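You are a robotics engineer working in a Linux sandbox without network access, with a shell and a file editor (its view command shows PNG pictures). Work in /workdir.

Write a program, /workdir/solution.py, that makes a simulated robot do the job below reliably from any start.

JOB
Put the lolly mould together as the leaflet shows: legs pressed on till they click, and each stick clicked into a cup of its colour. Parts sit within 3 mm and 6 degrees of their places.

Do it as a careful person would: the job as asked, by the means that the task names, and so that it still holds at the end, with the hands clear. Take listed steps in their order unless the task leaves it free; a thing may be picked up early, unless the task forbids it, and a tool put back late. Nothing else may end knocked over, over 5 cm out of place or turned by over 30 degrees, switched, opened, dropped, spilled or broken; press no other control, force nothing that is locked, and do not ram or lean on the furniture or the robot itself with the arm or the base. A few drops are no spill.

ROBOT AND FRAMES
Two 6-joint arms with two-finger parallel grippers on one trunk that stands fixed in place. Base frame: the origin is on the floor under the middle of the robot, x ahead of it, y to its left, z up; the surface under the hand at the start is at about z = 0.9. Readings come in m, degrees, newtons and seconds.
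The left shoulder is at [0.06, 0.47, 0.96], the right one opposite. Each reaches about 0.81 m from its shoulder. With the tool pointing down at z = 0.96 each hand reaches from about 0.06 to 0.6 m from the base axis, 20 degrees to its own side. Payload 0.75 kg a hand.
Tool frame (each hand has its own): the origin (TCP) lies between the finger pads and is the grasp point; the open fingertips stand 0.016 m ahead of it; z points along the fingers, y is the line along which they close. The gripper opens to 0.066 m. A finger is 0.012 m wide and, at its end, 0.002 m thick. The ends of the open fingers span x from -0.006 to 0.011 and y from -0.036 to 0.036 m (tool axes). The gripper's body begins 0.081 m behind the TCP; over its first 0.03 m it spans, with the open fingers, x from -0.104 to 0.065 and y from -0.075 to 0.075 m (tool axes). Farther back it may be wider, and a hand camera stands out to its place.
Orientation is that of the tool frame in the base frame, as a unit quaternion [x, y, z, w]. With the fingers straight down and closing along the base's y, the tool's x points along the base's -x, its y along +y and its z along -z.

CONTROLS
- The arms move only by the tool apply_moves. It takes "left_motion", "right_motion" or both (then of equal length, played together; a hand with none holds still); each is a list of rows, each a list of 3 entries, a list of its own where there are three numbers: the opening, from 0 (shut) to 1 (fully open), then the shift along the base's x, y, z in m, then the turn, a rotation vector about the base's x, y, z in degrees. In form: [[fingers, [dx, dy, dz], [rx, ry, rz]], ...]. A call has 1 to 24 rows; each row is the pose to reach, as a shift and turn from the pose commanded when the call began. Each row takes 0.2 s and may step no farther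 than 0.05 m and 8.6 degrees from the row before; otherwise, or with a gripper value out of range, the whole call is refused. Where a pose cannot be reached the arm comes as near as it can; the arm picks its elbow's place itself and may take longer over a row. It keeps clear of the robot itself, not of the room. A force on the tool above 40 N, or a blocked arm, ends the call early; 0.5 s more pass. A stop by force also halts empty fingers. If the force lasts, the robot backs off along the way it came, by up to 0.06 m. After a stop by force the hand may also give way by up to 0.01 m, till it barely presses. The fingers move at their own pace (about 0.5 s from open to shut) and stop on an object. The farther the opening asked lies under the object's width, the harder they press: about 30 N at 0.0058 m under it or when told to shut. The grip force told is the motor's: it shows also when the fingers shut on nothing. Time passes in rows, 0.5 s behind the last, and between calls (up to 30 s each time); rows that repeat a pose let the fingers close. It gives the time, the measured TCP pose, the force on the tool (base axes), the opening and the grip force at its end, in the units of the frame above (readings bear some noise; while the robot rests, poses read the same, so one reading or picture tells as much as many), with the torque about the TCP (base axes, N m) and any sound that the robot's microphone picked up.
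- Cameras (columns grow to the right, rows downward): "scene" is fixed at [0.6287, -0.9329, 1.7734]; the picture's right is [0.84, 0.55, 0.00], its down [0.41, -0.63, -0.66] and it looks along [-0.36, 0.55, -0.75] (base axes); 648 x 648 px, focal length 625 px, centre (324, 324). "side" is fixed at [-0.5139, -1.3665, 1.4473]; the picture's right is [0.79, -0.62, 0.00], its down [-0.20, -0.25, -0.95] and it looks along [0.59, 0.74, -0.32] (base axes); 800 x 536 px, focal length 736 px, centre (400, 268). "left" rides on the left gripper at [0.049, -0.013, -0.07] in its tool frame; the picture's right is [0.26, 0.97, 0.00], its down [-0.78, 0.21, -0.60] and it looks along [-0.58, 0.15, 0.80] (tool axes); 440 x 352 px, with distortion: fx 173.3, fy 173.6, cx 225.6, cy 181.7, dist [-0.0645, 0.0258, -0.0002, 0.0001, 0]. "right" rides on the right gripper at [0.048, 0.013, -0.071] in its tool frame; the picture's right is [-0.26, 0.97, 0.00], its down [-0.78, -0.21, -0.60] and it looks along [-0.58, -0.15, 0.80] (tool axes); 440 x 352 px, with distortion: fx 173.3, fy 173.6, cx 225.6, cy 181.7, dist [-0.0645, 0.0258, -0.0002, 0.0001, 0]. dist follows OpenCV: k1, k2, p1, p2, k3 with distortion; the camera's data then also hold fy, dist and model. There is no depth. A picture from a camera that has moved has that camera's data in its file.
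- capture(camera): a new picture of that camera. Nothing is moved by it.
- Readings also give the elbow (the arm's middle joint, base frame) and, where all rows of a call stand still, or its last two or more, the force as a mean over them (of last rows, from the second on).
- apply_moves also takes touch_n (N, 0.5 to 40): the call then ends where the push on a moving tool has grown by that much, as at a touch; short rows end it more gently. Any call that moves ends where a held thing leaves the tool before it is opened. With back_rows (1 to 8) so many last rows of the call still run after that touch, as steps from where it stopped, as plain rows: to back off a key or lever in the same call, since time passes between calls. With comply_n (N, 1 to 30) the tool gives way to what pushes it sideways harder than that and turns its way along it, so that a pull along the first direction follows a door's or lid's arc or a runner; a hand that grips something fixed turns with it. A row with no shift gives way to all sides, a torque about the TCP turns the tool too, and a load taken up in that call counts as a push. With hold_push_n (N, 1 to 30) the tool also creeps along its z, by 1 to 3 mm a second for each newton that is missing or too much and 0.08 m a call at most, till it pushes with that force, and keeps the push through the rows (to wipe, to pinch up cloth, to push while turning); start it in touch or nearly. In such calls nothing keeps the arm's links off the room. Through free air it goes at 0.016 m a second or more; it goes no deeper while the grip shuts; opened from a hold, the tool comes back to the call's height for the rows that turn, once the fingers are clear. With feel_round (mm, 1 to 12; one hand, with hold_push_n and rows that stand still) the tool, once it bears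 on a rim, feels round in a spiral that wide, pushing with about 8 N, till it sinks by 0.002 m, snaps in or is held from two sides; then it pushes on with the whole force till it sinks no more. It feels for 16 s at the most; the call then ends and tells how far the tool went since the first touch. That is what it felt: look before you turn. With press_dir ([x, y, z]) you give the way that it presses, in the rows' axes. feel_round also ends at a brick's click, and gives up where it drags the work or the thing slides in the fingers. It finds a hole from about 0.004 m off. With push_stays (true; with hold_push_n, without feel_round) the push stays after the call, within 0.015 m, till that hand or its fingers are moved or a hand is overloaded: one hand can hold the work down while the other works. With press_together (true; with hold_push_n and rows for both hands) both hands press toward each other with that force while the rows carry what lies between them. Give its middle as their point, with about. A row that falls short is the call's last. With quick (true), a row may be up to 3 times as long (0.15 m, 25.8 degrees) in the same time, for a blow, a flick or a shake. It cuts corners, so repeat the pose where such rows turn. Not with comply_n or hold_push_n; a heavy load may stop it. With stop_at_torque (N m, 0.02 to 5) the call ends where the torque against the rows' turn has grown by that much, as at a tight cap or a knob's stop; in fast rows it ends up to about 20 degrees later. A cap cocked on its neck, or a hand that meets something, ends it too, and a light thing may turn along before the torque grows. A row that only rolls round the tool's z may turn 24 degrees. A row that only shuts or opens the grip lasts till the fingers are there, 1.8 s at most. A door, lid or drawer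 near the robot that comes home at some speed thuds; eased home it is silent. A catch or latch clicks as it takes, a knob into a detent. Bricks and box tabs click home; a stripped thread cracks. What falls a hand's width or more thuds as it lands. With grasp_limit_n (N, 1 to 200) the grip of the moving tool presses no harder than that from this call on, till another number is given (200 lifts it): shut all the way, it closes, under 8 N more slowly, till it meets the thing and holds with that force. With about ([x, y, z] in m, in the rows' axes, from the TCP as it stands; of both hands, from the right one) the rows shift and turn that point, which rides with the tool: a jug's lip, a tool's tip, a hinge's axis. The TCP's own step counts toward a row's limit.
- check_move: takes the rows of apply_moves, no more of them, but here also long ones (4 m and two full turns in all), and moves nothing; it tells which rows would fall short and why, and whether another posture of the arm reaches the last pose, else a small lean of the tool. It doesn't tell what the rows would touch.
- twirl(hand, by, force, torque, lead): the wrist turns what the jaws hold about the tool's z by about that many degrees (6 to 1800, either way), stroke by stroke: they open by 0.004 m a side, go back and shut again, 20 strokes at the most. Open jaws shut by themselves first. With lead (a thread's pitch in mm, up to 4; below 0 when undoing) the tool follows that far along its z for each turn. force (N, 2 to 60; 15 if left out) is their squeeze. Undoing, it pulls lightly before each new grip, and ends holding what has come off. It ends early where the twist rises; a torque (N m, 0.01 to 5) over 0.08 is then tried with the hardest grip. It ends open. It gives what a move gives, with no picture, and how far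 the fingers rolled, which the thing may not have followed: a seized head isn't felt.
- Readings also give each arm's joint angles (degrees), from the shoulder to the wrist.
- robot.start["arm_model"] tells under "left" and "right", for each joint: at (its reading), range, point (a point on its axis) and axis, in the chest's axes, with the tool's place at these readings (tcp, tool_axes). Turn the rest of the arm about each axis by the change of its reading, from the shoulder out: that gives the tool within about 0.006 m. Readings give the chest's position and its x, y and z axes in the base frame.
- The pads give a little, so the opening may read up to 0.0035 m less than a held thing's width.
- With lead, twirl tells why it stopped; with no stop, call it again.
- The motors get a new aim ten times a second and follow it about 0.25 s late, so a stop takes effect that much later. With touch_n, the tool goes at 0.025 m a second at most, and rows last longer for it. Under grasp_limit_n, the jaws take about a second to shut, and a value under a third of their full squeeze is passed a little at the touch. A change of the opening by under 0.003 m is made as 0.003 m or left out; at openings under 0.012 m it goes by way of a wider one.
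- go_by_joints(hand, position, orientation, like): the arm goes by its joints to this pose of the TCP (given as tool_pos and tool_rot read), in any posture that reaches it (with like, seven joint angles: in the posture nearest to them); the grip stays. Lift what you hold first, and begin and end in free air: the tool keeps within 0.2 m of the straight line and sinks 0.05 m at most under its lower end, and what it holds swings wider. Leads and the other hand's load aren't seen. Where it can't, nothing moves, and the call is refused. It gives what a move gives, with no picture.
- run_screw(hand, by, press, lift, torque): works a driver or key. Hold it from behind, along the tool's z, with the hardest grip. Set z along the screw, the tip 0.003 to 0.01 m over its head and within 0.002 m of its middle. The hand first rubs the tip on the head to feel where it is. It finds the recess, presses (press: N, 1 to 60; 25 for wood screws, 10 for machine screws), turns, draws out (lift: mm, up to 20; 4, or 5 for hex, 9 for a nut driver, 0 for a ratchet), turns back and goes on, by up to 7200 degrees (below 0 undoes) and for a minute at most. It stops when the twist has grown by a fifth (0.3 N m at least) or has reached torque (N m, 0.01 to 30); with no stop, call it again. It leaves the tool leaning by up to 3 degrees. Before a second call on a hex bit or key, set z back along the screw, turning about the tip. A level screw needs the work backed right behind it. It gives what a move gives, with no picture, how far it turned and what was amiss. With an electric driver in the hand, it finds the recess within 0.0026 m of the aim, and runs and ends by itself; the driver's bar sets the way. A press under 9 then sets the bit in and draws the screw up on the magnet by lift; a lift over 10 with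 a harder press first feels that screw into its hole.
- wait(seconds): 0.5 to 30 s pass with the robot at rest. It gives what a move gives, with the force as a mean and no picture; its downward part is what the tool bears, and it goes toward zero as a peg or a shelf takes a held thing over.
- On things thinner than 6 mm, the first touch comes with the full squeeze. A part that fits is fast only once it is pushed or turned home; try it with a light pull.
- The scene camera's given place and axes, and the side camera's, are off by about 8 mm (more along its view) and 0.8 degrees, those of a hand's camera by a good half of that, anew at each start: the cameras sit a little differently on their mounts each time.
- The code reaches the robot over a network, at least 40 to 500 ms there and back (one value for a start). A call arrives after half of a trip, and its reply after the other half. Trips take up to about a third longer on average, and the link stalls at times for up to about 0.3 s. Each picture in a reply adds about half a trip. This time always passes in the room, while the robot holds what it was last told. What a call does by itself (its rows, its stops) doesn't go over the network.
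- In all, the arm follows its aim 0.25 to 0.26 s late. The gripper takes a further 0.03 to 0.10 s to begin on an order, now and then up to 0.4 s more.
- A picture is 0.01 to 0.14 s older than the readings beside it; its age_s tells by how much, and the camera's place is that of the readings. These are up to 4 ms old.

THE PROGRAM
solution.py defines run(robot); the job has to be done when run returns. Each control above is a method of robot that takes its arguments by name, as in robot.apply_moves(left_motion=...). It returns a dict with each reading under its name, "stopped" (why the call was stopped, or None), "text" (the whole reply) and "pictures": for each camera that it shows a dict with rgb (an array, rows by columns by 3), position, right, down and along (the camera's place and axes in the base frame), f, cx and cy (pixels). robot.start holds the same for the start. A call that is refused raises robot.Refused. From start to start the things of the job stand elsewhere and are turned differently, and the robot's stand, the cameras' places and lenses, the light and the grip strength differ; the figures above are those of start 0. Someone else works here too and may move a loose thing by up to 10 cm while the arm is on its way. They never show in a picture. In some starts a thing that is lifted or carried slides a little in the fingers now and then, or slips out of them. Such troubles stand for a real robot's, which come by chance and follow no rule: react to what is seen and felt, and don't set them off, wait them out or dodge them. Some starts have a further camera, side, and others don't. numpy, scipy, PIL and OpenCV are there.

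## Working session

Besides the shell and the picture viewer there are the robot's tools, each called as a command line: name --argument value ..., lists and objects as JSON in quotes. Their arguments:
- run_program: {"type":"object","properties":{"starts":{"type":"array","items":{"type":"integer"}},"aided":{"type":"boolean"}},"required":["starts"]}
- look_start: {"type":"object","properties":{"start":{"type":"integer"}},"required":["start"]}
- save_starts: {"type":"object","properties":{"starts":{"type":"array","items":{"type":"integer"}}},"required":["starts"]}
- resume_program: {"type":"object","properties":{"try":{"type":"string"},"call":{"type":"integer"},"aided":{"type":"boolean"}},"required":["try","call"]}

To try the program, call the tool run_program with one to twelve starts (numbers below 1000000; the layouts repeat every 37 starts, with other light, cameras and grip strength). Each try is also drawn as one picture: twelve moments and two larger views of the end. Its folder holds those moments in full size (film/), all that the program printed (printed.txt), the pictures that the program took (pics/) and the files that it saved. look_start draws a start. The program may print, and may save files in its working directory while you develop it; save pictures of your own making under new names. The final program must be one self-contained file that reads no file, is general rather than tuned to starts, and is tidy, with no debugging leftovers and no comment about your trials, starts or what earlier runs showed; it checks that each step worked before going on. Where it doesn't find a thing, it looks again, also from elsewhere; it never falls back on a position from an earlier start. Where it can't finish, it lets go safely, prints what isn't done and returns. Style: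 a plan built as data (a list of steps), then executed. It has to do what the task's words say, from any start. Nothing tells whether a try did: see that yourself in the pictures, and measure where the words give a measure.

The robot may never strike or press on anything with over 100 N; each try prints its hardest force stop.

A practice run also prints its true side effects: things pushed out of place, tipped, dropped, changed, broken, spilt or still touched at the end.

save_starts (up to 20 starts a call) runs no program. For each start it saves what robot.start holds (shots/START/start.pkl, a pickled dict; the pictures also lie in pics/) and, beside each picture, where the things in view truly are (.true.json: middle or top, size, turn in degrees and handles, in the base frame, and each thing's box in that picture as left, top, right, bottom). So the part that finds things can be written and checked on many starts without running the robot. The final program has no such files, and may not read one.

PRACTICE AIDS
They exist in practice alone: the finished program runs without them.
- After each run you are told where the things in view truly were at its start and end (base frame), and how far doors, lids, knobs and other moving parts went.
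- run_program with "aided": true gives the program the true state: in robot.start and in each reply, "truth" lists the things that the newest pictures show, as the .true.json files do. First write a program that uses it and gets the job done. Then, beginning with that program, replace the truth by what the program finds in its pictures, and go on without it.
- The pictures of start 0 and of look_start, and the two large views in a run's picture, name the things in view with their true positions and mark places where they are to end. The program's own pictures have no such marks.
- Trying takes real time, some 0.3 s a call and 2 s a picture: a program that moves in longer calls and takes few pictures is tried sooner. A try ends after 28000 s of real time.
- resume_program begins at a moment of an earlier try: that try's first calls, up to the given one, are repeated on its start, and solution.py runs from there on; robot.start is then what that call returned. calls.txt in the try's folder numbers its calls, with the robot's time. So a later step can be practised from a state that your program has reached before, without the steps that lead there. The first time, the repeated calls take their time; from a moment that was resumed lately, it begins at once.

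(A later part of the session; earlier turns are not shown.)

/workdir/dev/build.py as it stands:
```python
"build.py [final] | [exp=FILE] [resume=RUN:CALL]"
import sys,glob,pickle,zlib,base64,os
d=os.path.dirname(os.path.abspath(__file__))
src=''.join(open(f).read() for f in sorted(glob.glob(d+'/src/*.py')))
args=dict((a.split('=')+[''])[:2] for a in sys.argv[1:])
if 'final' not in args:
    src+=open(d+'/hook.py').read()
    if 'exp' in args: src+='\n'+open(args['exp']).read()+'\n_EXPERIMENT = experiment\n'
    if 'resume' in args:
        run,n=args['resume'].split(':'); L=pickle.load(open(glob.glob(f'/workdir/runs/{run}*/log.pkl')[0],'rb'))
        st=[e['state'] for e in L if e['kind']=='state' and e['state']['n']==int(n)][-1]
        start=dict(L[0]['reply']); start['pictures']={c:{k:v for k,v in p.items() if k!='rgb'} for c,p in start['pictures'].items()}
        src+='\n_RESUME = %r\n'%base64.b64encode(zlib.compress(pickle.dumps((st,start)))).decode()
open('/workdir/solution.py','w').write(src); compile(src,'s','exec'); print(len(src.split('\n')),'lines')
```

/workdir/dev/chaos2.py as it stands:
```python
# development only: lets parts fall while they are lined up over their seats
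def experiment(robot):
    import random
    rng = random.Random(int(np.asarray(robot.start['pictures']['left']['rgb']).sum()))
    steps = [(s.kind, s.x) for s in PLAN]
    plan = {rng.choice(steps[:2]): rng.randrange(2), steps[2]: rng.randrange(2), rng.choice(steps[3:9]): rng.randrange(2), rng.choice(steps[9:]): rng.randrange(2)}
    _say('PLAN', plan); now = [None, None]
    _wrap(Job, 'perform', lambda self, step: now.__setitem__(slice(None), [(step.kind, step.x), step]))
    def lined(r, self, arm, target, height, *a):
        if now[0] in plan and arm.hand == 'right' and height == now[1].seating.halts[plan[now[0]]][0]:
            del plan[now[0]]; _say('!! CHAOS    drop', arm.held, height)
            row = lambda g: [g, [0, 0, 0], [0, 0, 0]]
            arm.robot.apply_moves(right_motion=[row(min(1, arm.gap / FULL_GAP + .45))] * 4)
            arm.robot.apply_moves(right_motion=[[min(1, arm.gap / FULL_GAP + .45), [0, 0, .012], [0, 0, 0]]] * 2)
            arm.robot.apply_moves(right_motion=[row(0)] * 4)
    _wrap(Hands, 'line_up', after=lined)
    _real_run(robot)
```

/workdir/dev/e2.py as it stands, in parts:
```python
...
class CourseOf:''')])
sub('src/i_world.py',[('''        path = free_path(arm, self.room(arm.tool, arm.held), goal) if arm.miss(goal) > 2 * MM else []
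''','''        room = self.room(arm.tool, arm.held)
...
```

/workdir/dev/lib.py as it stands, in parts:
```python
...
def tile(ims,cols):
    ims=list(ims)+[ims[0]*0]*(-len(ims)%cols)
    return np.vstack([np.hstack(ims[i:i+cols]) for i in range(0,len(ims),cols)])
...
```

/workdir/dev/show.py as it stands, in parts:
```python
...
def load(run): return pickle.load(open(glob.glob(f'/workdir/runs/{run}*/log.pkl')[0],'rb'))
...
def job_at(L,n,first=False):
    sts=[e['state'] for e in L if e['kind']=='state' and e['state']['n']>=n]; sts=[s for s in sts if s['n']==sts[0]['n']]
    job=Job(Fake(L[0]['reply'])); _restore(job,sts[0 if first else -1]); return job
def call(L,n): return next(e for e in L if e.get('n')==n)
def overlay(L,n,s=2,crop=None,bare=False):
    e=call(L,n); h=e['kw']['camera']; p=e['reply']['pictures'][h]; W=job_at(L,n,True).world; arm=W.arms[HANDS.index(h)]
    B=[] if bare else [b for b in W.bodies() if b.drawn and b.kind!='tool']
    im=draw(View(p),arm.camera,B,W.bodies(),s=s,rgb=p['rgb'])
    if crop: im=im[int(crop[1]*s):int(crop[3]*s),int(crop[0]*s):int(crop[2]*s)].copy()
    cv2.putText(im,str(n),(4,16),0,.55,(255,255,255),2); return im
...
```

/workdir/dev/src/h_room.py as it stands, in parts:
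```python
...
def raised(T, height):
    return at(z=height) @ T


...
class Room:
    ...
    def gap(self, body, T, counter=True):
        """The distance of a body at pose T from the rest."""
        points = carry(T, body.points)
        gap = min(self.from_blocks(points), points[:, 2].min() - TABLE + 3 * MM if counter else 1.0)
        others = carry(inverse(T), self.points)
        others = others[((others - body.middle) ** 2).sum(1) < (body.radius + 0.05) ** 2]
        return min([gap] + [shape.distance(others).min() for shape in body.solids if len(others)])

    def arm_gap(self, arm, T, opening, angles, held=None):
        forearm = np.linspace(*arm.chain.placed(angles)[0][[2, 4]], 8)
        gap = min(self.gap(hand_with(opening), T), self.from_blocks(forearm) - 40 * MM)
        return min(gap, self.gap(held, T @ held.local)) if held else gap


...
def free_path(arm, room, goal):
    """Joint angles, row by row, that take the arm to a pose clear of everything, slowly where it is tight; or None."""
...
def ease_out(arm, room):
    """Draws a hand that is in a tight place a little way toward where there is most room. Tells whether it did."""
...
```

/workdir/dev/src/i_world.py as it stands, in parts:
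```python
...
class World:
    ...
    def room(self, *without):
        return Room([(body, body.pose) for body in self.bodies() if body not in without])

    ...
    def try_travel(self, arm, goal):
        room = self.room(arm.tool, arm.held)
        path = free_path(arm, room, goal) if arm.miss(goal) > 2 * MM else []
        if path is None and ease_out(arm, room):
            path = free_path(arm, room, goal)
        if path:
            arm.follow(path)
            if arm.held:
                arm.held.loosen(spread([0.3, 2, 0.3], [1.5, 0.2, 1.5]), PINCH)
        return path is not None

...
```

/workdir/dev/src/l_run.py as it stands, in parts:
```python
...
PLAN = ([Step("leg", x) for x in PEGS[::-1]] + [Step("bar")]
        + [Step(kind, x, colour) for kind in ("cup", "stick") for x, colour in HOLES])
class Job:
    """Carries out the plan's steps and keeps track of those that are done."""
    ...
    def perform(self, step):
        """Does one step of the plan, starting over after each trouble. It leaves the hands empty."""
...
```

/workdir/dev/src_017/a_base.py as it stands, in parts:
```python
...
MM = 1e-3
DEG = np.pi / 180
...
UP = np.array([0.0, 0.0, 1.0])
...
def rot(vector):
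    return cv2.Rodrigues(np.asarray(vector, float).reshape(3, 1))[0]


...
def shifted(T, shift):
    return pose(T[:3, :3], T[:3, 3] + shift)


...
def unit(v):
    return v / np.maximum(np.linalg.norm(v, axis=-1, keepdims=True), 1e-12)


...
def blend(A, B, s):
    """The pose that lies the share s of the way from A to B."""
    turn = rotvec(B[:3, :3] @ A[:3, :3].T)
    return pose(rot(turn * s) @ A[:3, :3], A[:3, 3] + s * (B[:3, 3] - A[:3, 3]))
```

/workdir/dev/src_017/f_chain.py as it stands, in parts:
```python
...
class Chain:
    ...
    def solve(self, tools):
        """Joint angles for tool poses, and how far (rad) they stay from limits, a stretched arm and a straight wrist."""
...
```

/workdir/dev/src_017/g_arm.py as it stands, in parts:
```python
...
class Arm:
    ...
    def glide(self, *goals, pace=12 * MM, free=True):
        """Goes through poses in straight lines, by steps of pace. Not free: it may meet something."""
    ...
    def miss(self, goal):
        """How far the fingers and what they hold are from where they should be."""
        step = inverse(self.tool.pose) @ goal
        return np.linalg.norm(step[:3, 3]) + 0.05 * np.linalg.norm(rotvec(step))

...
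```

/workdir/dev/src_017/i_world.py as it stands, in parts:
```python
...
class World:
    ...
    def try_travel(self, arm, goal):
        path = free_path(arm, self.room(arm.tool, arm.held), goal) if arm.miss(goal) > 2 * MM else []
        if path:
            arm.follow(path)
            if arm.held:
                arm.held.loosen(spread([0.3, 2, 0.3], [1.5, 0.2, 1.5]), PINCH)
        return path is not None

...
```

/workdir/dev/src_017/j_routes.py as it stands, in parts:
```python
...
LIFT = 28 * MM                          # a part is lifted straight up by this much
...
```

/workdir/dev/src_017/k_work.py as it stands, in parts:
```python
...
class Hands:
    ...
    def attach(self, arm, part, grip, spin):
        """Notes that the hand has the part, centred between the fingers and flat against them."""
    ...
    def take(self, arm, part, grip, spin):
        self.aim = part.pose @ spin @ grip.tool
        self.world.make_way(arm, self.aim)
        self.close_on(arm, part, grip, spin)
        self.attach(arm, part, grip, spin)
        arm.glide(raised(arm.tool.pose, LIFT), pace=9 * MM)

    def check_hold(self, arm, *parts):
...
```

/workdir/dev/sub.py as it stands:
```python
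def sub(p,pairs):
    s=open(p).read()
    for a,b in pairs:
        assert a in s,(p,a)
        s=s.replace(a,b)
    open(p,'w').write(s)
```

resume_program --try "018_start121" --call 247 --aided true

```text
start 121: the program ran to its end; ended at 1827 s after 373 calls; force stops 0; side effects: none; picture: runs/019_start121/film.png
truly, at the start (base frame, m): mould stand middle [0.377, -0.241, 0.908], turned -91.0 degrees; holder bar middle [0.291, 0.177, 0.919], turned -88.0 degrees; lolly cup middle [0.411, 0.212, 0.943], turned -88.0 degrees; lolly cup middle [0.418, 0.032, 0.943], turned -88.0 degrees; lolly cup middle [0.406, 0.331, 0.943], turned -88.0 degrees; lolly cup middle [0.413, 0.152, 0.943], turned -88.0 degrees; lolly cup middle [0.487, 0.148, 0.939], turned -125.0 degrees; lolly cup middle [0.415, 0.092, 0.943], turned -88.0 degrees; stand leg middle [0.281, 0.368, 0.955], turned -88.0 degrees; stand leg middle [0.295, -0.014, 0.955], turned -88.0 degrees; lolly stick middle [0.261, -0.229, 0.921], turned -15.0 degrees; lolly stick middle [0.348, 0.269, 0.951], turned -88.0 degrees; lolly stick middle [0.353, 0.149, 0.951], turned -88.0 degrees; lolly stick middle [0.346, 0.329, 0.951], turned -88.0 degrees; lolly stick middle [0.269, -0.111, 0.921], turned -51.0 degrees; lolly stick middle [0.351, 0.209, 0.951], turned -88.0 degrees
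truly, at the end (base frame, m): mould stand middle [0.349, -0.125, 0.908], turned -91.0 degrees; holder bar middle [0.35, -0.125, 0.991], turned -91.0 degrees; lolly cup middle [0.348, -0.147, 0.971], turned -106.0 degrees; lolly cup middle [0.352, -0.058, 0.971], turned -83.0 degrees; lolly cup middle [0.349, -0.103, 0.971], turned -133.0 degrees; lolly cup middle [0.352, -0.014, 0.971], turned -110.0 degrees; lolly cup middle [0.348, -0.191, 0.971], turned -140.0 degrees; lolly cup middle [0.348, -0.234, 0.971], turned -135.0 degrees; stand leg middle [0.352, 0.021, 0.953], turned -102.0 degrees; stand leg middle [0.347, -0.271, 0.953], turned 120.0 degrees; lolly stick middle [0.352, -0.014, 1.006], turned -140.0 degrees; lolly stick middle [0.356, 0.342, 0.951], turned -88.0 degrees; lolly stick middle [0.348, -0.234, 1.006], turned -105.0 degrees; lolly stick middle [0.348, 0.402, 0.951], turned -79.0 degrees; lolly stick middle [0.352, -0.058, 1.006], turned -53.0 degrees; lolly stick middle [0.349, -0.103, 1.006], turned 134.0 degrees
pink stick at -110 mm: the pink stick has slid in the fingers
pink stick at -110 mm: the stand is not where it was
teal stick at 110 mm: the teal stick is not where it was
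yellow stick at -66 mm: the yellow stick is not where it was
yellow stick at 66 mm: the yellow stick is not where it was
yellow stick at 66 mm: the yellow stick is not where it was
yellow stick at 66 mm: the fingers missed the yellow stick
yellow stick at 66 mm: the yellow stick is not where it was
yellow stick at 66 mm: no stick can be brought to its place
yellow stick at 66 mm: no stick can be brought to its place
yellow stick at 66 mm: no stick can be brought to its place
yellow stick at 66 mm: no stick can be brought to its place
teal stick at -22 mm: the teal stick is not where it was
pink stick at 22 mm: the pink stick is not where it was
pink stick at 22 mm: the fingers missed the pink stick
pink stick at 22 mm: the pink stick is not where it was
pink stick at 22 mm: the pink stick is not where it was
pink stick at 22 mm: the pink stick is not where it was
pink stick at 22 mm: the pink stick is not where it was
pink stick at 22 mm: the fingers missed the pink stick
pink stick at 22 mm: the pink stick is not where it was
Not done: yellow stick at 66 mm, pink stick at 22 mm
calls 620 robot s 1827.3 real s 3622
```

```bash
cd /workdir/runs; head -75 019_start121/trace.txt | cut -c1-210; grep -n "FAILED\|FETCH" 019_start121/trace.txt | cut -c1-120 | head -50
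```

```text
 247   542 FETCH pink stick at -110 mm real 985
 247   542  set down [337.6  47.2 940.8]
 248   574    glide r miss [1.8 0.7 1.1] [-0.3 -0.3 -0.2] F [ 3.5  6.1 -2.4]
 250   578    watch r kit 0.34/172/2.7! stand 0.00/6/0.0! stick 0.47/188/5.7! err [ 0.1 -2.8  3.2] [-3.1  3.8  4.5]  held [ 0.  -0.3  0. ] [-1.8  0.  -1.2]
 250   578    off 1.5 up 30.0 tilt 0.3 [-0.9 -1.2 30. ]
 251   582    glide r miss [-0.3  0.1  6.4] [ 0.2 -0.6  0.1] F [-0.4  1.4  7.7]
 252   584    grip r gap 52.6 F [-0.9 -1.9  3.7]
 253   585    glide r miss [-0.8 -0.8 -6.2] [-0.5  0.4  0.2] F [ 0.1 -0.2 -3.7]
 253   585  take left pink stick lean 70 w 39 [337.2  47.4 940.8]
 258   618    watch l kit 0.33/109/2.9! stand 0.02/44/1.0! stick 0.93/138/2.7 err [-0.   2.   3.6] [ 4.8  0.9 -2.4] 
 260   620    watch l kit 0.28/102/2.2! stand 0.00/45/0.3! stick 0.90/140/1.4 err [-0.2  2.   3.5] [ 5.2  1.2 -3. ] 
 261   623    glide l miss [-0.4 -0.4 -0.3] [-0.3 -0.  -0. ] F [-0.7 -1.2  2.8]
 262   625    grip l gap 34.8 F [-0.9 -0.1  4.1]
 263   626    glide l miss [0.1 0.1 0. ] [0.3 0.1 0.2] F [ 0.4  0.6 -4.5]
 263   626  hand over
 266   634    watch l stand 0.23/83/3.5! kit 0.21/24/1.2! bar 0.09/23/1.6! stick 0.88/176/1.8 err [0.  1.3 4.6] [ 3.6 -2.4  1.6]  held [ 1.6 18.7 -4.2] [ 4.6  0.4 -5.2]
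 266   634 !! FAILED the pink stick has slid in the fingers
 267   639    grip l gap 34.8 F [1.3 0.5 1.8]
 267   639 FETCH pink stick at -110 mm real 1295
 267   639  hand over
 269   646    watch l bar 0.38/63/2.5! stand 0.22/32/1.5! stick 0.93/169/3.8 err [0.7 1.1 4.6] [ 2.8 -5.1  2.1]  held [ 0.1  4.6 -0.6] [-1.  -0.6 -4.7]
 271   651    watch r kit 0.41/64/2.3! bar 0.26/39/2.4! stick 0.97/55/1.6 err [-1.8 -0.4  4.4] [-4.5  0.7 -1.3] 
 272   654    glide r miss [-1.7 -2.4 -0.9] [-0.1  0.1 -0.2] F [-3.2 -5.2 -2.6]
 273   655    glide r miss [-0.1  0.8 -0.1] [0.2 0.3 0.1] F [-6.4 -4.6 -3.7]
 274   657    grip r gap 13.5 F [-5.2 -3.3 -0.4]
 275   659    grip l gap 52.6 F [-2.   2.2  1.2]
 276   660    glide l miss [ 1.4 -0.8  3.1] [-0.2  0.2  0.3] F [ 6.2 -8.9  1. ]
 277   665 SEAT pink stick at -110 mm
 279   667    watch r kit 0.42/174/3.4! bar 0.14/43/2.1! stick 0.97/89/1.1 cup 0.00/22/1.1! err [-2.4  0.   3.8] [-0.9  1.7  0. ]  held [ 1.   0.3 -0.6] [ 0.2  0.5 -0.8]
 279   667 !! FAILED the stand is not where it was
 279   667    off 3.9 up 68.7 tilt 1.4 [ 3.6 -1.3 68.7]
 280   669    glide r miss [-0.4  0.3 -0.8] [-0.  -0.   0.1] F [5.7 4.1 2.6]
 281   671    grip r gap 13.5 F [4.3 3.2 2.3]
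 281   671  inspect right [ 384.7 -241.6  900. ]
 283   674    watch r stand 0.06/301/1.8! kit 0.25/16/3.2! stick 0.97/89/1.3 err [-2.4  1.5  1.6] [1.3 2.9 0.4]  held [ 0.7 -0.  -0.4] [ 0.3  0.5 -0.9]
 283   674    search ['stand'] stand (array([302. ,  48.9]), array([ 0., -0.,  1.]))
 283   674 FETCH pink stick at -110 mm real 1403
 283   674 SEAT pink stick at -110 mm
 285   690    watch r kit 0.56/236/2.6! bar 1.00/44/0.7 stick 0.91/93/0.7 cup 0.96/23/1.4 err [-2.4  0.5  3.3] [1.  0.9 1.2]  held [ 0.5  0.7 -0.3] [ 0.   0.5 -1. ]
 285   690    off 2.0 up 65.7 tilt 1.5 [ 0.8  1.8 65.7]
 286   693    glide r miss [ 0.7 -1.5  2.1] [ 0.1 -0.3 -0.2] F [5.8 9.1 3.3]
 287   693    watch r kit 0.63/199/3.7! bar 0.84/70/0.4 stand 0.50/14/0.8! stick 0.86/66/0.5 cup 0.81/27/2.5 err [-1.9  0.7  3.9] [ 0.8 -0.   1.2]  held [ 0.4  0.9 -0.3] [ 0.1  0.5 -1.1]
 287   693    off 2.0 up 15.4 tilt 0.3 [ 1.6 -1.2 15.4]
 288   696    glide r miss [ 0.8 -1.   0.7] [ 0.1  0.  -0.3] F [4.9 9.8 3.6]
 288   696    off 1.1 up 13.7 tilt 0.1 [ 0.8 -0.8 13.7]
 289   698    glide r miss [0.8 1.4 1.5] [ 0.6 -0.1  0. ] F [1.  2.2 6. ]
 289   698    off 2.5 up 1.5 tilt 0.6 [1.  2.3 1.5]
 290   699    REPLY None ['heard: snap']
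 290   699    press (23,) F [ 3.2  4.  20.9] pos [ 350.   -11.1 1050. ]
 291   701    press (0,) F [1.6 2.3 1.5] pos [ 349.9  -11.2 1050.4]
 291   701   PUSHED stick True
 292   702    grip r gap 28.5 F [ 0.5  1.2 -0.8]
 293   704    glide r miss [-1.9  0.4  0.4] [0.  0.1 0. ] F [ 0.2 -0.9 -5.3]
 293   704 FETCH teal stick at 110 mm real 1474
 293   704  take right teal stick lean 57 w 15 [351.  152.8 903.4]
 295   711    watch r kit 0.56/267/2.9! stick 0.00/96/1.3! err [-0.5  1.   4.7] [ 1.1 -5.9  1.7] 
 295   711 !! FAILED the teal stick is not where it was
 295   711  inspect left [351.2 152.9 929.4]
 298   719    watch l kit 0.53/309/1.6! bar 0.97/33/0.9 stand 0.72/25/1.3 err [-1.9 -1.3  2.5] [-2.3  4.4  2.8] 
 298   719    search ['teal stick'] None 
 298   719    search ['teal stick'] None 
 298   719    search ['teal stick'] None 
 298   719    search ['teal stick'] None 
 298   719    missing ['teal stick'] [('t', array([-138.,   70.])), ('t', array([-77.,  69.]))]
 298   719  inspect left [353.  320.8 929.6]
 300   731    watch l kit 0.41/200/1.9! err [-2.3 -0.5  2.7] [-0.6  5.8  2.1] 
 300   731    search ['teal stick'] None 
 300   731    search ['teal stick'] teal stick (array([-116.2,   60.8]), array([ 0.3, -0.2, -0.9]))
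 300   731    missing [] [('t', array([-138.,   70.])), ('t', array([-77.,  69.]))]
 300   731 FETCH teal stick at 110 mm real 1531
 300   731  take right teal stick lean 57 w 15 [348.5 212.8 903.5]
 302   750    watch r kit 0.55/339/2.5! stick 0.92/81/3.7 err [-0.7  0.4  4.8] [ 0.4 -6.1 -1.2] 
 304   752    watch r kit 0.52/319/2.9! stick 0.89/98/0.6 err [-0.4  0.4  4.9] [ 0.2 -7.5 -1.1] 
 305   755    glide r miss [-0.4 -0.1 -1.4] [-0.   0.   0.1] F [ -5.  -17.3  -0.9]
 306   757    grip r gap 13.5 F [ -7.1 -17.8   0.2]
1: 247   542 FETCH pink stick at -110 mm real 985
17: 266   634 !! FAILED the pink stick has slid in the fingers
19: 267   639 FETCH pink stick at -110 mm real 1295
30: 279   667 !! FAILED the stand is not where it was
37: 283   674 FETCH pink stick at -110 mm real 1403
54: 293   704 FETCH teal stick at 110 mm real 1474
57: 295   711 !! FAILED the teal stick is not where it was
70: 300   731 FETCH teal stick at 110 mm real 1531
93: 317   779 FETCH yellow stick at -66 mm real 1626
96: 320   794 !! FAILED the yellow stick is not where it was
101: 323   804 FETCH yellow stick at -66 mm real 1679
131: 351   884 FETCH yellow stick at 66 mm real 1878
134: 355   903 !! FAILED the yellow stick is not where it was
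145: 359   917 FETCH yellow stick at 66 mm real 1947
148: 361   943 !! FAILED the yellow stick is not where it was
154: 363   950 FETCH yellow stick at 66 mm real 2012
162: 370   986 !! FAILED the fingers missed the yellow stick
163: 370   986 FETCH yellow stick at 66 mm real 2078
166: 372   997 !! FAILED the yellow stick is not where it was
237: 405  1111 FETCH yellow stick at 66 mm real 2348
307: 440  1210 !! FAILED no stick can be brought to its place
308: 440  1210 FETCH yellow stick at 66 mm real 2557
376: 475  1307 !! FAILED no stick can be brought to its place
377: 475  1307 FETCH yellow stick at 66 mm real 2738
445: 510  1401 !! FAILED no stick can be brought to its place
446: 510  1401 FETCH yellow stick at 66 mm real 2898
514: 545  1496 !! FAILED no stick can be brought to its place
515: 545  1496 FETCH teal stick at -22 mm real 3064
518: 547  1510 !! FAILED the teal stick is not where it was
524: 549  1517 FETCH teal stick at -22 mm real 3104
555: 578  1594 FETCH pink stick at 22 mm real 3240
558: 581  1610 !! FAILED the pink stick is not where it was
564: 584  1619 FETCH pink stick at 22 mm real 3283
571: 590  1646 !! FAILED the fingers missed the pink stick
572: 590  1646 FETCH pink stick at 22 mm real 3321
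575: 592  1658 !! FAILED the pink stick is not where it was
591: 598  1682 FETCH pink stick at 22 mm real 3385
594: 600  1707 !! FAILED the pink stick is not where it was
600: 602  1712 FETCH pink stick at 22 mm real 3434
603: 604  1737 !! FAILED the pink stick is not where it was
609: 606  1744 FETCH pink stick at 22 mm real 3489
612: 608  1769 !! FAILED the pink stick is not where it was
618: 610  1776 FETCH pink stick at 22 mm real 3542
625: 616  1804 !! FAILED the fingers missed the pink stick
626: 616  1804 FETCH pink stick at 22 mm real 3583
629: 618  1818 !! FAILED the pink stick is not where it was
```

```bash
cd /workdir/dev; python3 build.py >/dev/null; cat > t_d121b.py <<'E'
from show import *
L=load('018_start121'); job=job_at(L,247); W=job.world; arm=W.right; room=W.room(arm.tool,arm.held); start=arm.tool.pose
print(start[:3,2])
for way in list(product((0,-1,1),(0,-1,1),(1,.2)))+[tuple(-start[:3,2].round(2)),tuple((start@arm.held.local)[:3,2].round(2))]:
    T=shifted(start,.06*unit(np.array(way)))
    g=np.array([min(10*MM,room.arm_gap(arm,blend(start,T,s),arm.gap,arm.angles,arm.held)) for s in np.linspace(.05,1,20)])/MM
    print(way,g.round().astype(int),g[1::2].sum().round())
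L2=load('019_start121')
for n in (248,249):
    e=call(L2,n); print(n,[np.round(np.array(r[1])/MM) for r in e['kw']['right_motion']][::2], e['reply']['right_wrist_force'])
E
python3 t_d121b.py
```

```text
[ 0.644  0.36  -0.675]
(0, 0, 1) [-1  0 -3 -5 -5 -4 -5 -4 -5 -5 -5 -3 -4 -4 -3 -2 -2 -1  0  1] -27.0
(0, 0, 0.2) [-1  0 -3 -5 -5 -4 -5 -4 -5 -5 -5 -3 -4 -4 -3 -2 -2 -1  0  1] -27.0
(0, -1, 1) [-2 -1 -2 -3 -5 -4 -5 -5 -4 -5 -4 -5 -5 -4 -5 -4 -3 -5 -4 -4] -40.0
(0, -1, 0.2) [-3 -1 -1 -1 -2  0 -1  1  0 -1 -1 -2 -2 -3 -3 -4 -5 -5 -5 -5] -21.0
(0, 1, 1) [ 1  1 -1 -3 -5 -4 -5 -5 -4 -5 -4 -5 -4 -4 -4 -5 -3 -5 -4 -4] -38.0
(0, 1, 0.2) [ 2  0 -2 -1 -2 -1 -2 -1 -3 -1  0  2  2  1  2  2  1  1  1  1] 2.0
(-1, 0, 1) [ 0  1 -1 -3 -5 -4 -5 -5 -4 -2  0  3  5  7  9 10 10 10 10 10] 27.0
(-1, 0, 0.2) [ 1  2  4  3  3  2  1  1  0  0  2  3  6  9 10 10 10 10 10 10] 51.0
(-1, -1, 1) [-1  0 -3 -2 -3 -5 -5 -5 -5 -5 -4 -2 -2 -1  1  2  4  7  9 10] -1.0
(-1, -1, 0.2) [-1 -2  0  0  1  0  0 -1 -1  0  1  0  0  0  0  2  3  5  7  9] 14.0
(-1, 1, 1) [ 2  2  0 -1 -3 -5 -5 -5 -5 -4 -3 -2 -1  2  4  5  7  9 10 10] 11.0
(-1, 1, 0.2) [2 1 0 0 1 1 2 2 2 1 1 1 0 0 1 2 4 4 3 3] 15.0
(1, 0, 1) [-1 -3 -4 -4 -5 -7 -6 -5 -5 -6 -6 -6 -7 -7 -6 -6 -5 -6 -5 -5] -55.0
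(1, 0, 0.2) [ -2  -3  -4  -6  -6  -5  -4  -5  -7  -7  -9 -10 -10  -8  -7  -9 -10 -10  -8  -8] -70.0
(1, -1, 1) [-3 -1 -3 -4 -4 -5 -6 -7 -5 -6 -5 -5 -6 -5 -5 -5 -6 -6 -7 -6] -51.0
(1, -1, 0.2) [ -2   0  -2  -4  -4  -6  -6  -5  -5  -7  -6  -5  -6  -7 -10  -8 -10  -8  -9  -9] -59.0
(1, 1, 1) [ 0 -1 -2 -4 -5 -5 -6 -6 -6 -7 -6 -6 -6 -6 -7 -7 -6 -5 -6 -6] -53.0
(1, 1, 0.2) [  0   0  -2  -4  -4  -5  -6  -7  -7  -8  -7  -7  -6  -5  -8 -10 -10  -9  -8  -7] -62.0
(np.float64(-0.64), np.float64(-0.36), np.float64(0.68)) [ 0  0 -1 -3 -5 -5 -4 -5 -4 -4 -2  0  1  2  4  4  6  8 10 10] 8.0
(np.float64(-0.78), np.float64(-0.44), np.float64(-0.46)) [ 0  0  0  0  0  0  0  3  5  6  7  8 10 10 10 10  9  8  6  5] 49.0
248 [array([-9., -2., -3.]), array([-23.,  -2.,  -1.]), array([-36.,  -2.,   2.]), array([-49.,  -2.,   4.]), array([-62.,  -2.,   7.])] [3.5, 6.1, -2.4]
249 [array([ 3.,  2., 24.]), array([ 9., 20., 31.]), array([17., 54., 40.]), array([21., 92., 44.]), array([ 13., 142.,  37.]), array([ -7., 180.,  17.]), array([ -6., 179., -13.])] [0.6, 2.9, 2.6]
```

```bash
cd /workdir/dev; python3 - <<'E'
from show import *
L=load('018_start121'); L2=load('019_start121')
ims=[overlay(L,240,1.5),overlay(L,243,1.5),overlay(L2,250,1.5),overlay(L2,258,1.5)]
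cv2.imwrite('/workdir/v/a.png',tile(ims,2))
E
sed -n 325,372p ../runs/018_start121/trace.txt | cut -c1-170; head -c 1500 ../runs/019_start121/calls.txt
```

```text
 251   593    grip r gap 36.7 F [ 1.1  0.7 -2. ]
 251   593 FETCH pink stick at -110 mm real 1327
 251   593  set down [337.6  47.2 940.8]
 251   593 !! FAILED no free way for the right arm
 252   613    grip r gap 36.7 F [ 0.6  1.  -1.6]
 252   613 FETCH pink stick at -110 mm real 1408
 252   613  set down [326.4  16.4 940.8]
 252   613 !! FAILED no free way for the right arm
 253   636    grip r gap 36.7 F [-0.2  1.  -1.2]
 253   636 FETCH pink stick at -110 mm real 1496
 253   636  set down [323.7  76.9 940.9]
 253   636 !! FAILED no free way for the right arm
 254   660    grip r gap 36.7 F [-1.  -0.2 -0.7]
 254   660 FETCH pink stick at -110 mm real 1573
 254   660  set down [337.6  47.2 940.8]
 254   660 !! FAILED no free way for the right arm
 255   683    grip r gap 36.7 F [ 0.9  0.7 -0.4]
 255   683  set down [337.6  47.2 940.8]
 255   683 !! FAILED no free way for the right arm
 256   691    glide r miss [0. 0. 0.] [0. 0. 0.] F [-0.3  0.3 -0.6]
 257   693    grip r gap 52.6 F [ 0.1 -0.4 -1.1]
 258   695    glide r miss [ 0.8 -0.2  1. ] [ 0.1 -0.4  0.2] F [ 3.   6.  -1.3]
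 258   695  inspect right [ 359.1 -128.8  929.1]
 261   705    watch r bar 0.75/122/2.6 stand 0.83/109/1.4 kit 0.05/65/1.7! err [-1.8  2.1  1. ] [4.8 3.9 1.6] 
 261   705    search ['pink stick'] pink stick (array([329.1,  70.1]), array([-0.8, -0.5, -0.3]))
 261   705    missing [] []
 261   705 FETCH teal stick at 110 mm real 1704
 261   705  take right teal stick lean 50 w 15 [351.3 153.1 903.4]
 263   714    watch r kit 0.97/297/1.2 stick 0.97/87/1.3 err [-1.3  0.   4.6] [-0.9 -5.6 -1.6] 
 265   715    watch r kit 0.98/308/0.6 stick 0.92/92/0.6 err [-1.2  0.1  4.6] [-0.2 -6.2 -1.3] 
 266   718    glide r miss [-0.3 -1.9  0.5] [-0.  -0.2  0. ] F [ -5.7 -12.9  -2. ]
 267   720    grip r gap 13.3 F [ -4.9 -10.2  -0.3]
 268   721    glide r miss [0.5 0.9 2.1] [-0.1 -0.1 -0.1] F [-0.1  0.  -3.8]
 268   721 SEAT teal stick at 110 mm
 270   727    watch r bar 0.95/19/1.5 kit 0.00/9/0.0! stick 0.84/115/0.8 cup 0.00/6/0.0! err [-1.9 -0.8  4.2] [-3.2  1.7  0.3]  held [-0.2  1.   0.2] [-1.   0.4  0.5]
 270   727    off 4.3 up 69.9 tilt 0.9 [-3.1  3.  69.9]
 271   730    glide r miss [1.2 0.2 1.4] [ 0.1 -0.  -0.2] F [0.7 1.1 4.1]
 272   730    watch r bar 0.99/78/0.7 stand 0.00/9/0.0! stick 0.82/80/0.6 cup 0.86/28/2.7 err [-1.4 -0.8  4.5] [-2.6  0.2  1. ]  held [-0.2  0.9  0.2] [-0.9  0.4  0.8]
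 272   730    off 3.4 up 13.6 tilt 0.7 [ 2.9  1.8 13.6]
 273   732    glide r miss [ 0.  -0.9 -0.5] [-0.2 -0.1 -0. ] F [5.7 0.2 1.8]
 273   732    off 1.3 up 12.5 tilt 0.2 [ 0.2 -1.2 12.5]
 274   734    glide r miss [-0.4  1.5  1.6] [ 0.2 -0.3  0.1] F [0.9 0.3 4.2]
 274   734    off 1.8 up 1.6 tilt 0.3 [0.  1.8 1.6]
 275   735    REPLY None ['heard: snap']
 275   735    press (23,) F [ 3.9  1.8 20. ] pos [ 373.4 -355.6 1046.8]
 276   736    press (0,) F [2.3 0.5 0.3] pos [ 373.2 -355.6 1047.2]
 276   736   PUSHED stick True
 277   738    grip r gap 29.4 F [3.7 1.2 2.4]
1 1.9 s apply_moves
2 2.0 s capture
3 10.3 s apply_moves
4 10.5 s capture
5 18.4 s apply_moves
6 18.6 s capture
7 23.6 s apply_moves
8 27.2 s apply_moves
9 27.4 s capture
10 29.8 s apply_moves
11 31.5 s apply_moves
12 33.2 s apply_moves
13 39.1 s apply_moves
14 41.4 s apply_moves
15 41.6 s capture
16 43.6 s apply_moves
17 43.8 s capture
18 45.6 s apply_moves
19 47.1 s apply_moves
20 48.4 s apply_moves
21 50.1 s apply_moves
22 51.6 s apply_moves
23 53.3 s apply_moves
24 57.2 s apply_moves
25 57.4 s capture
26 59.7 s apply_moves
27 60.8 s apply_moves
28 61.9 s apply_moves
29 63.6 s apply_moves
30 65.3 s apply_moves
31 70.5 s apply_moves
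32 76.1 s apply_moves
33 76.2 s capture
34 79.9 s apply_moves
35 81.7 s apply_moves
36 83.4 s apply_moves
37 89.0 s apply_moves
38 92.2 s apply_moves
39 92.4 s capture
40 94.7 s apply_moves
41 96.4 s apply_moves
42 98.1 s apply_moves
43 100.8 s apply_moves
44 101.0 s capture
45 103.3 s apply_moves
46 103.5 s capture
47 105.5 s apply_moves
48 107.0 s apply_moves
49 108.5 s apply_moves
50 110.1 s apply_moves
51 111.9 s apply_moves
52 115.6 s apply_moves
53 115.8 s capture
54 118.1 s apply_moves
55 119.8 s apply_moves
56 121.5 s apply_moves
57 125.1 s apply_moves
58 128.8 s apply_moves
59 128.9 s capture
60 133.2 s apply_moves
61 133.3 s capture
62 135.5 s apply_moves
63 137.2 s apply_moves
64 138.8 s apply_moves
65 140.4 s apply_moves
66 142.9 s apply_moves
67 146.8 s apply_moves
68 150.6 s apply_moves
69 150.8 s capture
70 151.7 s capture
71 153.
```

View /workdir/v/a.png

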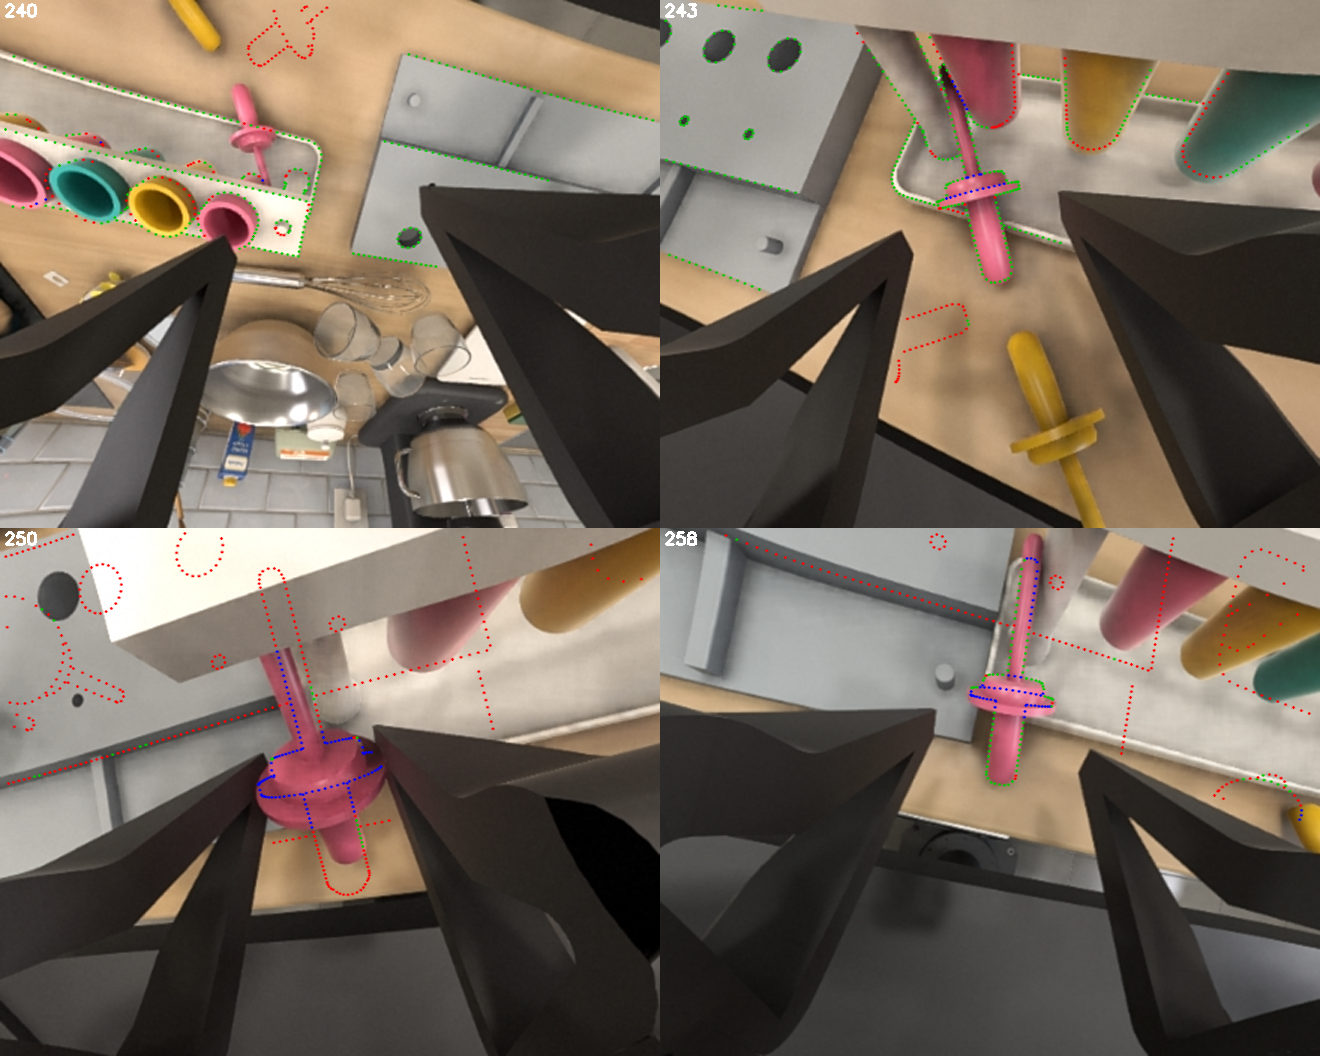

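```bash
cd /workdir/dev; cp src_017/h_room.py src/h_room.py; cat > e3.py <<'E'
from sub import sub
sub('src/i_world.py',[('''        room = self.room(arm.tool, arm.held)
        path = free_path(arm, room, goal) if arm.miss(goal) > 2 * MM else []
        if path is None and ease_out(arm, room):
            path = free_path(arm, room, goal)
''','''        path = free_path(arm, self.room(arm.tool, arm.held), goal) if arm.miss(goal) > 2 * MM else []
''')])
sub('src/k_work.py',[('''        self.attach(arm, part, grip, spin)
        arm.glide(raised(arm.tool.pose, LIFT), pace=9 * MM)
''','''        loose = part.parent is None
        self.attach(arm, part, grip, spin)
        arm.glide(self.way_out(arm) if loose else raised(arm.tool.pose, LIFT), pace=9 * MM)

    def way_out(self, arm):
        """Where the tool takes a loose part first: straight up, or aside if the part lies under something."""
        room, start = self.world.room(arm.tool, arm.held), arm.tool.pose
        lifted = raised(start, LIFT)
        if room.gap(arm.held, lifted @ arm.held.local) > 5 * MM:
            return lifted

        def roominess(goal):
            gaps = [room.arm_gap(arm, blend(start, goal, s), arm.gap, arm.angles, arm.held) for s in np.linspace(0.1, 1, 14)]
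            return np.minimum(gaps, 8 * MM).mean() + min(gaps)
        aside = [shifted(start, rot(heading * DEG * UP) @ [0.065, 0, rise]) for heading in range(0, 360, 15) for rise in (0.012, 0.035)]
        return max([lifted] + [T for T in aside if arm.chain.solve(T)[1] > 0], key=roominess)
''')])
E
python3 e3.py; python3 build.py; cat > t_d121b.py <<'E'
from show import *
L=load('018_start121'); job=job_at(L,247); W=job.world; arm=W.right; room=W.room(arm.tool,arm.held)
arm.tool.anchor=raised(arm.tool.anchor,-.030); start=arm.tool.pose
t=time.time(); T=job.hands.way_out(arm); print(time.time()-t,(T-start)[:3,3]/MM)
print(np.round([room.arm_gap(arm,blend(start,T,s),arm.gap,arm.angles,arm.held)/MM for s in np.linspace(0,1,20)],1))
E
python3 t_d121b.py
```

```text
2201 lines
5.404098749160767 [-56.292 -32.5    35.   ]
[-0.2 -0.1  0.9 -0.3  0.4  1.8  0.9  2.8  5.7  8.   9.9 12.3 13.4 11.6 10.6 11.8 14.7 17.6 20.6 23.5]
```

```bash
cd /workdir/dev; cat > one.py <<'E'
# development only: does the next step alone
def experiment(robot):
    job = Job(robot)
    for step in [s for s in PLAN if (s.kind, s.x) not in job.done][:1]:
        job.perform(step)
        print(step, (step.kind, step.x) in job.done)
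E
python3 build.py resume=018_start121:240 exp=one.py
```

```text
2212 lines
```

resume_program --try "018_start121" --call 240 --aided true

```text
start 121: the program ran to its end; ended at 655 s after 40 calls; force stops 0; side effects: none; picture: runs/020_start121/film.png
truly, at the start (base frame, m): mould stand middle [0.377, -0.241, 0.908], turned -91.0 degrees; holder bar middle [0.291, 0.177, 0.919], turned -88.0 degrees; lolly cup middle [0.411, 0.212, 0.943], turned -88.0 degrees; lolly cup middle [0.418, 0.032, 0.943], turned -88.0 degrees; lolly cup middle [0.406, 0.331, 0.943], turned -88.0 degrees; lolly cup middle [0.413, 0.152, 0.943], turned -88.0 degrees; lolly cup middle [0.487, 0.148, 0.939], turned -125.0 degrees; lolly cup middle [0.415, 0.092, 0.943], turned -88.0 degrees; stand leg middle [0.281, 0.368, 0.955], turned -88.0 degrees; stand leg middle [0.295, -0.014, 0.955], turned -88.0 degrees; lolly stick middle [0.261, -0.229, 0.921], turned -15.0 degrees; lolly stick middle [0.348, 0.269, 0.951], turned -88.0 degrees; lolly stick middle [0.353, 0.149, 0.951], turned -88.0 degrees; lolly stick middle [0.346, 0.329, 0.951], turned -88.0 degrees; lolly stick middle [0.269, -0.111, 0.921], turned -51.0 degrees; lolly stick middle [0.351, 0.209, 0.951], turned -88.0 degrees
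truly, at the end (base frame, m): mould stand middle [0.383, -0.244, 0.908], turned -92.0 degrees; holder bar middle [0.383, -0.244, 0.991], turned -92.0 degrees; lolly cup middle [0.383, -0.265, 0.971], turned -108.0 degrees; lolly cup middle [0.385, -0.178, 0.971], turned -89.0 degrees; lolly cup middle [0.384, -0.222, 0.971], turned -137.0 degrees; lolly cup middle [0.388, -0.135, 0.971], turned -116.0 degrees; lolly cup middle [0.381, -0.309, 0.971], turned -142.0 degrees; lolly cup middle [0.38, -0.354, 0.971], turned -136.0 degrees; stand leg middle [0.387, -0.098, 0.953], turned -103.0 degrees; stand leg middle [0.38, -0.39, 0.953], turned 119.0 degrees; lolly stick middle [0.388, -0.135, 1.006], turned -142.0 degrees; lolly stick middle [0.347, 0.271, 0.951], turned -88.0 degrees; lolly stick middle [0.35, 0.153, 0.952], turned -88.0 degrees; lolly stick middle [0.345, 0.331, 0.951], turned -88.0 degrees; lolly stick middle [0.28, -0.217, 0.921], turned 25.0 degrees; lolly stick middle [0.348, 0.213, 0.952], turned -88.0 degrees
pink stick at -110 mm True
calls 280 robot s 655.1 real s 1170
```

```bash
cd /workdir/dev; python3 build.py resume=018_start122:80 exp=one.py
```

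```text
2212 lines
```

resume_program --try "018_start122" --call 80 --aided true

```text
start 122: the program ran to its end; ended at 486 s after 38 calls; force stops 0; side effects: none; picture: runs/021_start122/film.png
truly, at the start (base frame, m): mould stand middle [0.476, -0.287, 0.908], turned -90.0 degrees; holder bar middle [0.406, 0.12, 0.919], turned -90.0 degrees; lolly cup middle [0.527, 0.15, 0.943], turned -90.0 degrees; lolly cup middle [0.378, -0.295, 0.939], turned 33.0 degrees; lolly cup middle [0.527, 0.27, 0.943], turned -90.0 degrees; lolly cup middle [0.527, 0.09, 0.943], turned -90.0 degrees; lolly cup middle [0.527, 0.21, 0.943], turned -90.0 degrees; lolly cup middle [0.527, 0.03, 0.943], turned -90.0 degrees; stand leg middle [0.403, 0.311, 0.955], turned -90.0 degrees; stand leg middle [0.403, -0.071, 0.955], turned -90.0 degrees; lolly stick middle [0.467, 0.03, 0.951], turned -90.0 degrees; lolly stick middle [0.467, 0.21, 0.951], turned -90.0 degrees; lolly stick middle [0.467, 0.09, 0.951], turned -90.0 degrees; lolly stick middle [0.467, 0.27, 0.951], turned -90.0 degrees; lolly stick middle [0.359, -0.154, 0.921], turned 136.0 degrees; lolly stick middle [0.467, 0.15, 0.951], turned -90.0 degrees
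truly, at the end (base frame, m): mould stand middle [0.475, -0.286, 0.908], turned -91.0 degrees; holder bar middle [0.475, -0.286, 0.991], turned -91.0 degrees; lolly cup middle [0.528, 0.151, 0.943], turned -90.0 degrees; lolly cup middle [0.378, -0.295, 0.939], turned 33.0 degrees; lolly cup middle [0.528, 0.271, 0.943], turned -90.0 degrees; lolly cup middle [0.528, 0.091, 0.943], turned -90.0 degrees; lolly cup middle [0.528, 0.211, 0.943], turned -90.0 degrees; lolly cup middle [0.529, 0.031, 0.943], turned -90.0 degrees; stand leg middle [0.477, -0.14, 0.953], turned -61.0 degrees; stand leg middle [0.473, -0.432, 0.953], turned 149.0 degrees; lolly stick middle [0.469, 0.03, 0.951], turned -90.0 degrees; lolly stick middle [0.468, 0.211, 0.951], turned -90.0 degrees; lolly stick middle [0.469, 0.091, 0.951], turned -90.0 degrees; lolly stick middle [0.468, 0.271, 0.951], turned -90.0 degrees; lolly stick middle [0.359, -0.154, 0.921], turned 136.0 degrees; lolly stick middle [0.468, 0.151, 0.951], turned -90.0 degrees
bar at 0 mm True
calls 118 robot s 485.8 real s 1026
```

```bash
cd /workdir/dev; grep -n "def way_out\|def withdraw\|ease_out" src/*; python3 build.py exp=chaos2.py; grep -n "FAILED\|search\|take\|inspect" ../runs/021_start122/trace.txt | cut -c1-150 | head -40
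```

```text
src/k_work.py:73:    def way_out(self, arm):
src/l_run.py:162:    def withdraw(self, step, support, local):
2221 lines
2:  80   182  inspect left [406.2 123.5 929.8]
5:  82   186    search ['bar'] None 
6:  82   186    search ['bar'] None 
7:  82   186  inspect left [405.9 203.5 929.9]
10:  84   218    search ['bar'] None 
11:  84   218    search ['bar'] None 
12:  84   218  inspect left [406.7  43.6 929.7]
15:  86   250    search ['bar'] None 
16:  86   250    search ['bar'] None 
17:  86   250  inspect left [486.2 123.8 929.8]
20:  88   282    search ['bar'] None 
21:  88   282    search ['bar'] None 
22:  88   282  inspect left [336.1 123.  929.8]
25:  90   314    search ['bar'] None 
26:  90   314    search ['bar'] None 
27:  90   314  inspect left [476.4  63.8 929.7]
30:  92   347    search ['bar'] None 
31:  92   347    search ['bar'] None 
32:  92   347  inspect left [475.5 213.8 929.9]
35:  94   379    search ['bar'] None 
36:  94   379    search ['bar'] None 
37:  94   379  inspect left [376.7   3.2 929.7]
40:  96   412    search ['bar'] None 
41:  96   412    search ['bar'] bar (array([216.3,  65. ]), array([-0.,  0.,  1.]))
42:  96   412  take right bar lean 35 w 48 [ 472.3  -92.6 1001.8]
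```

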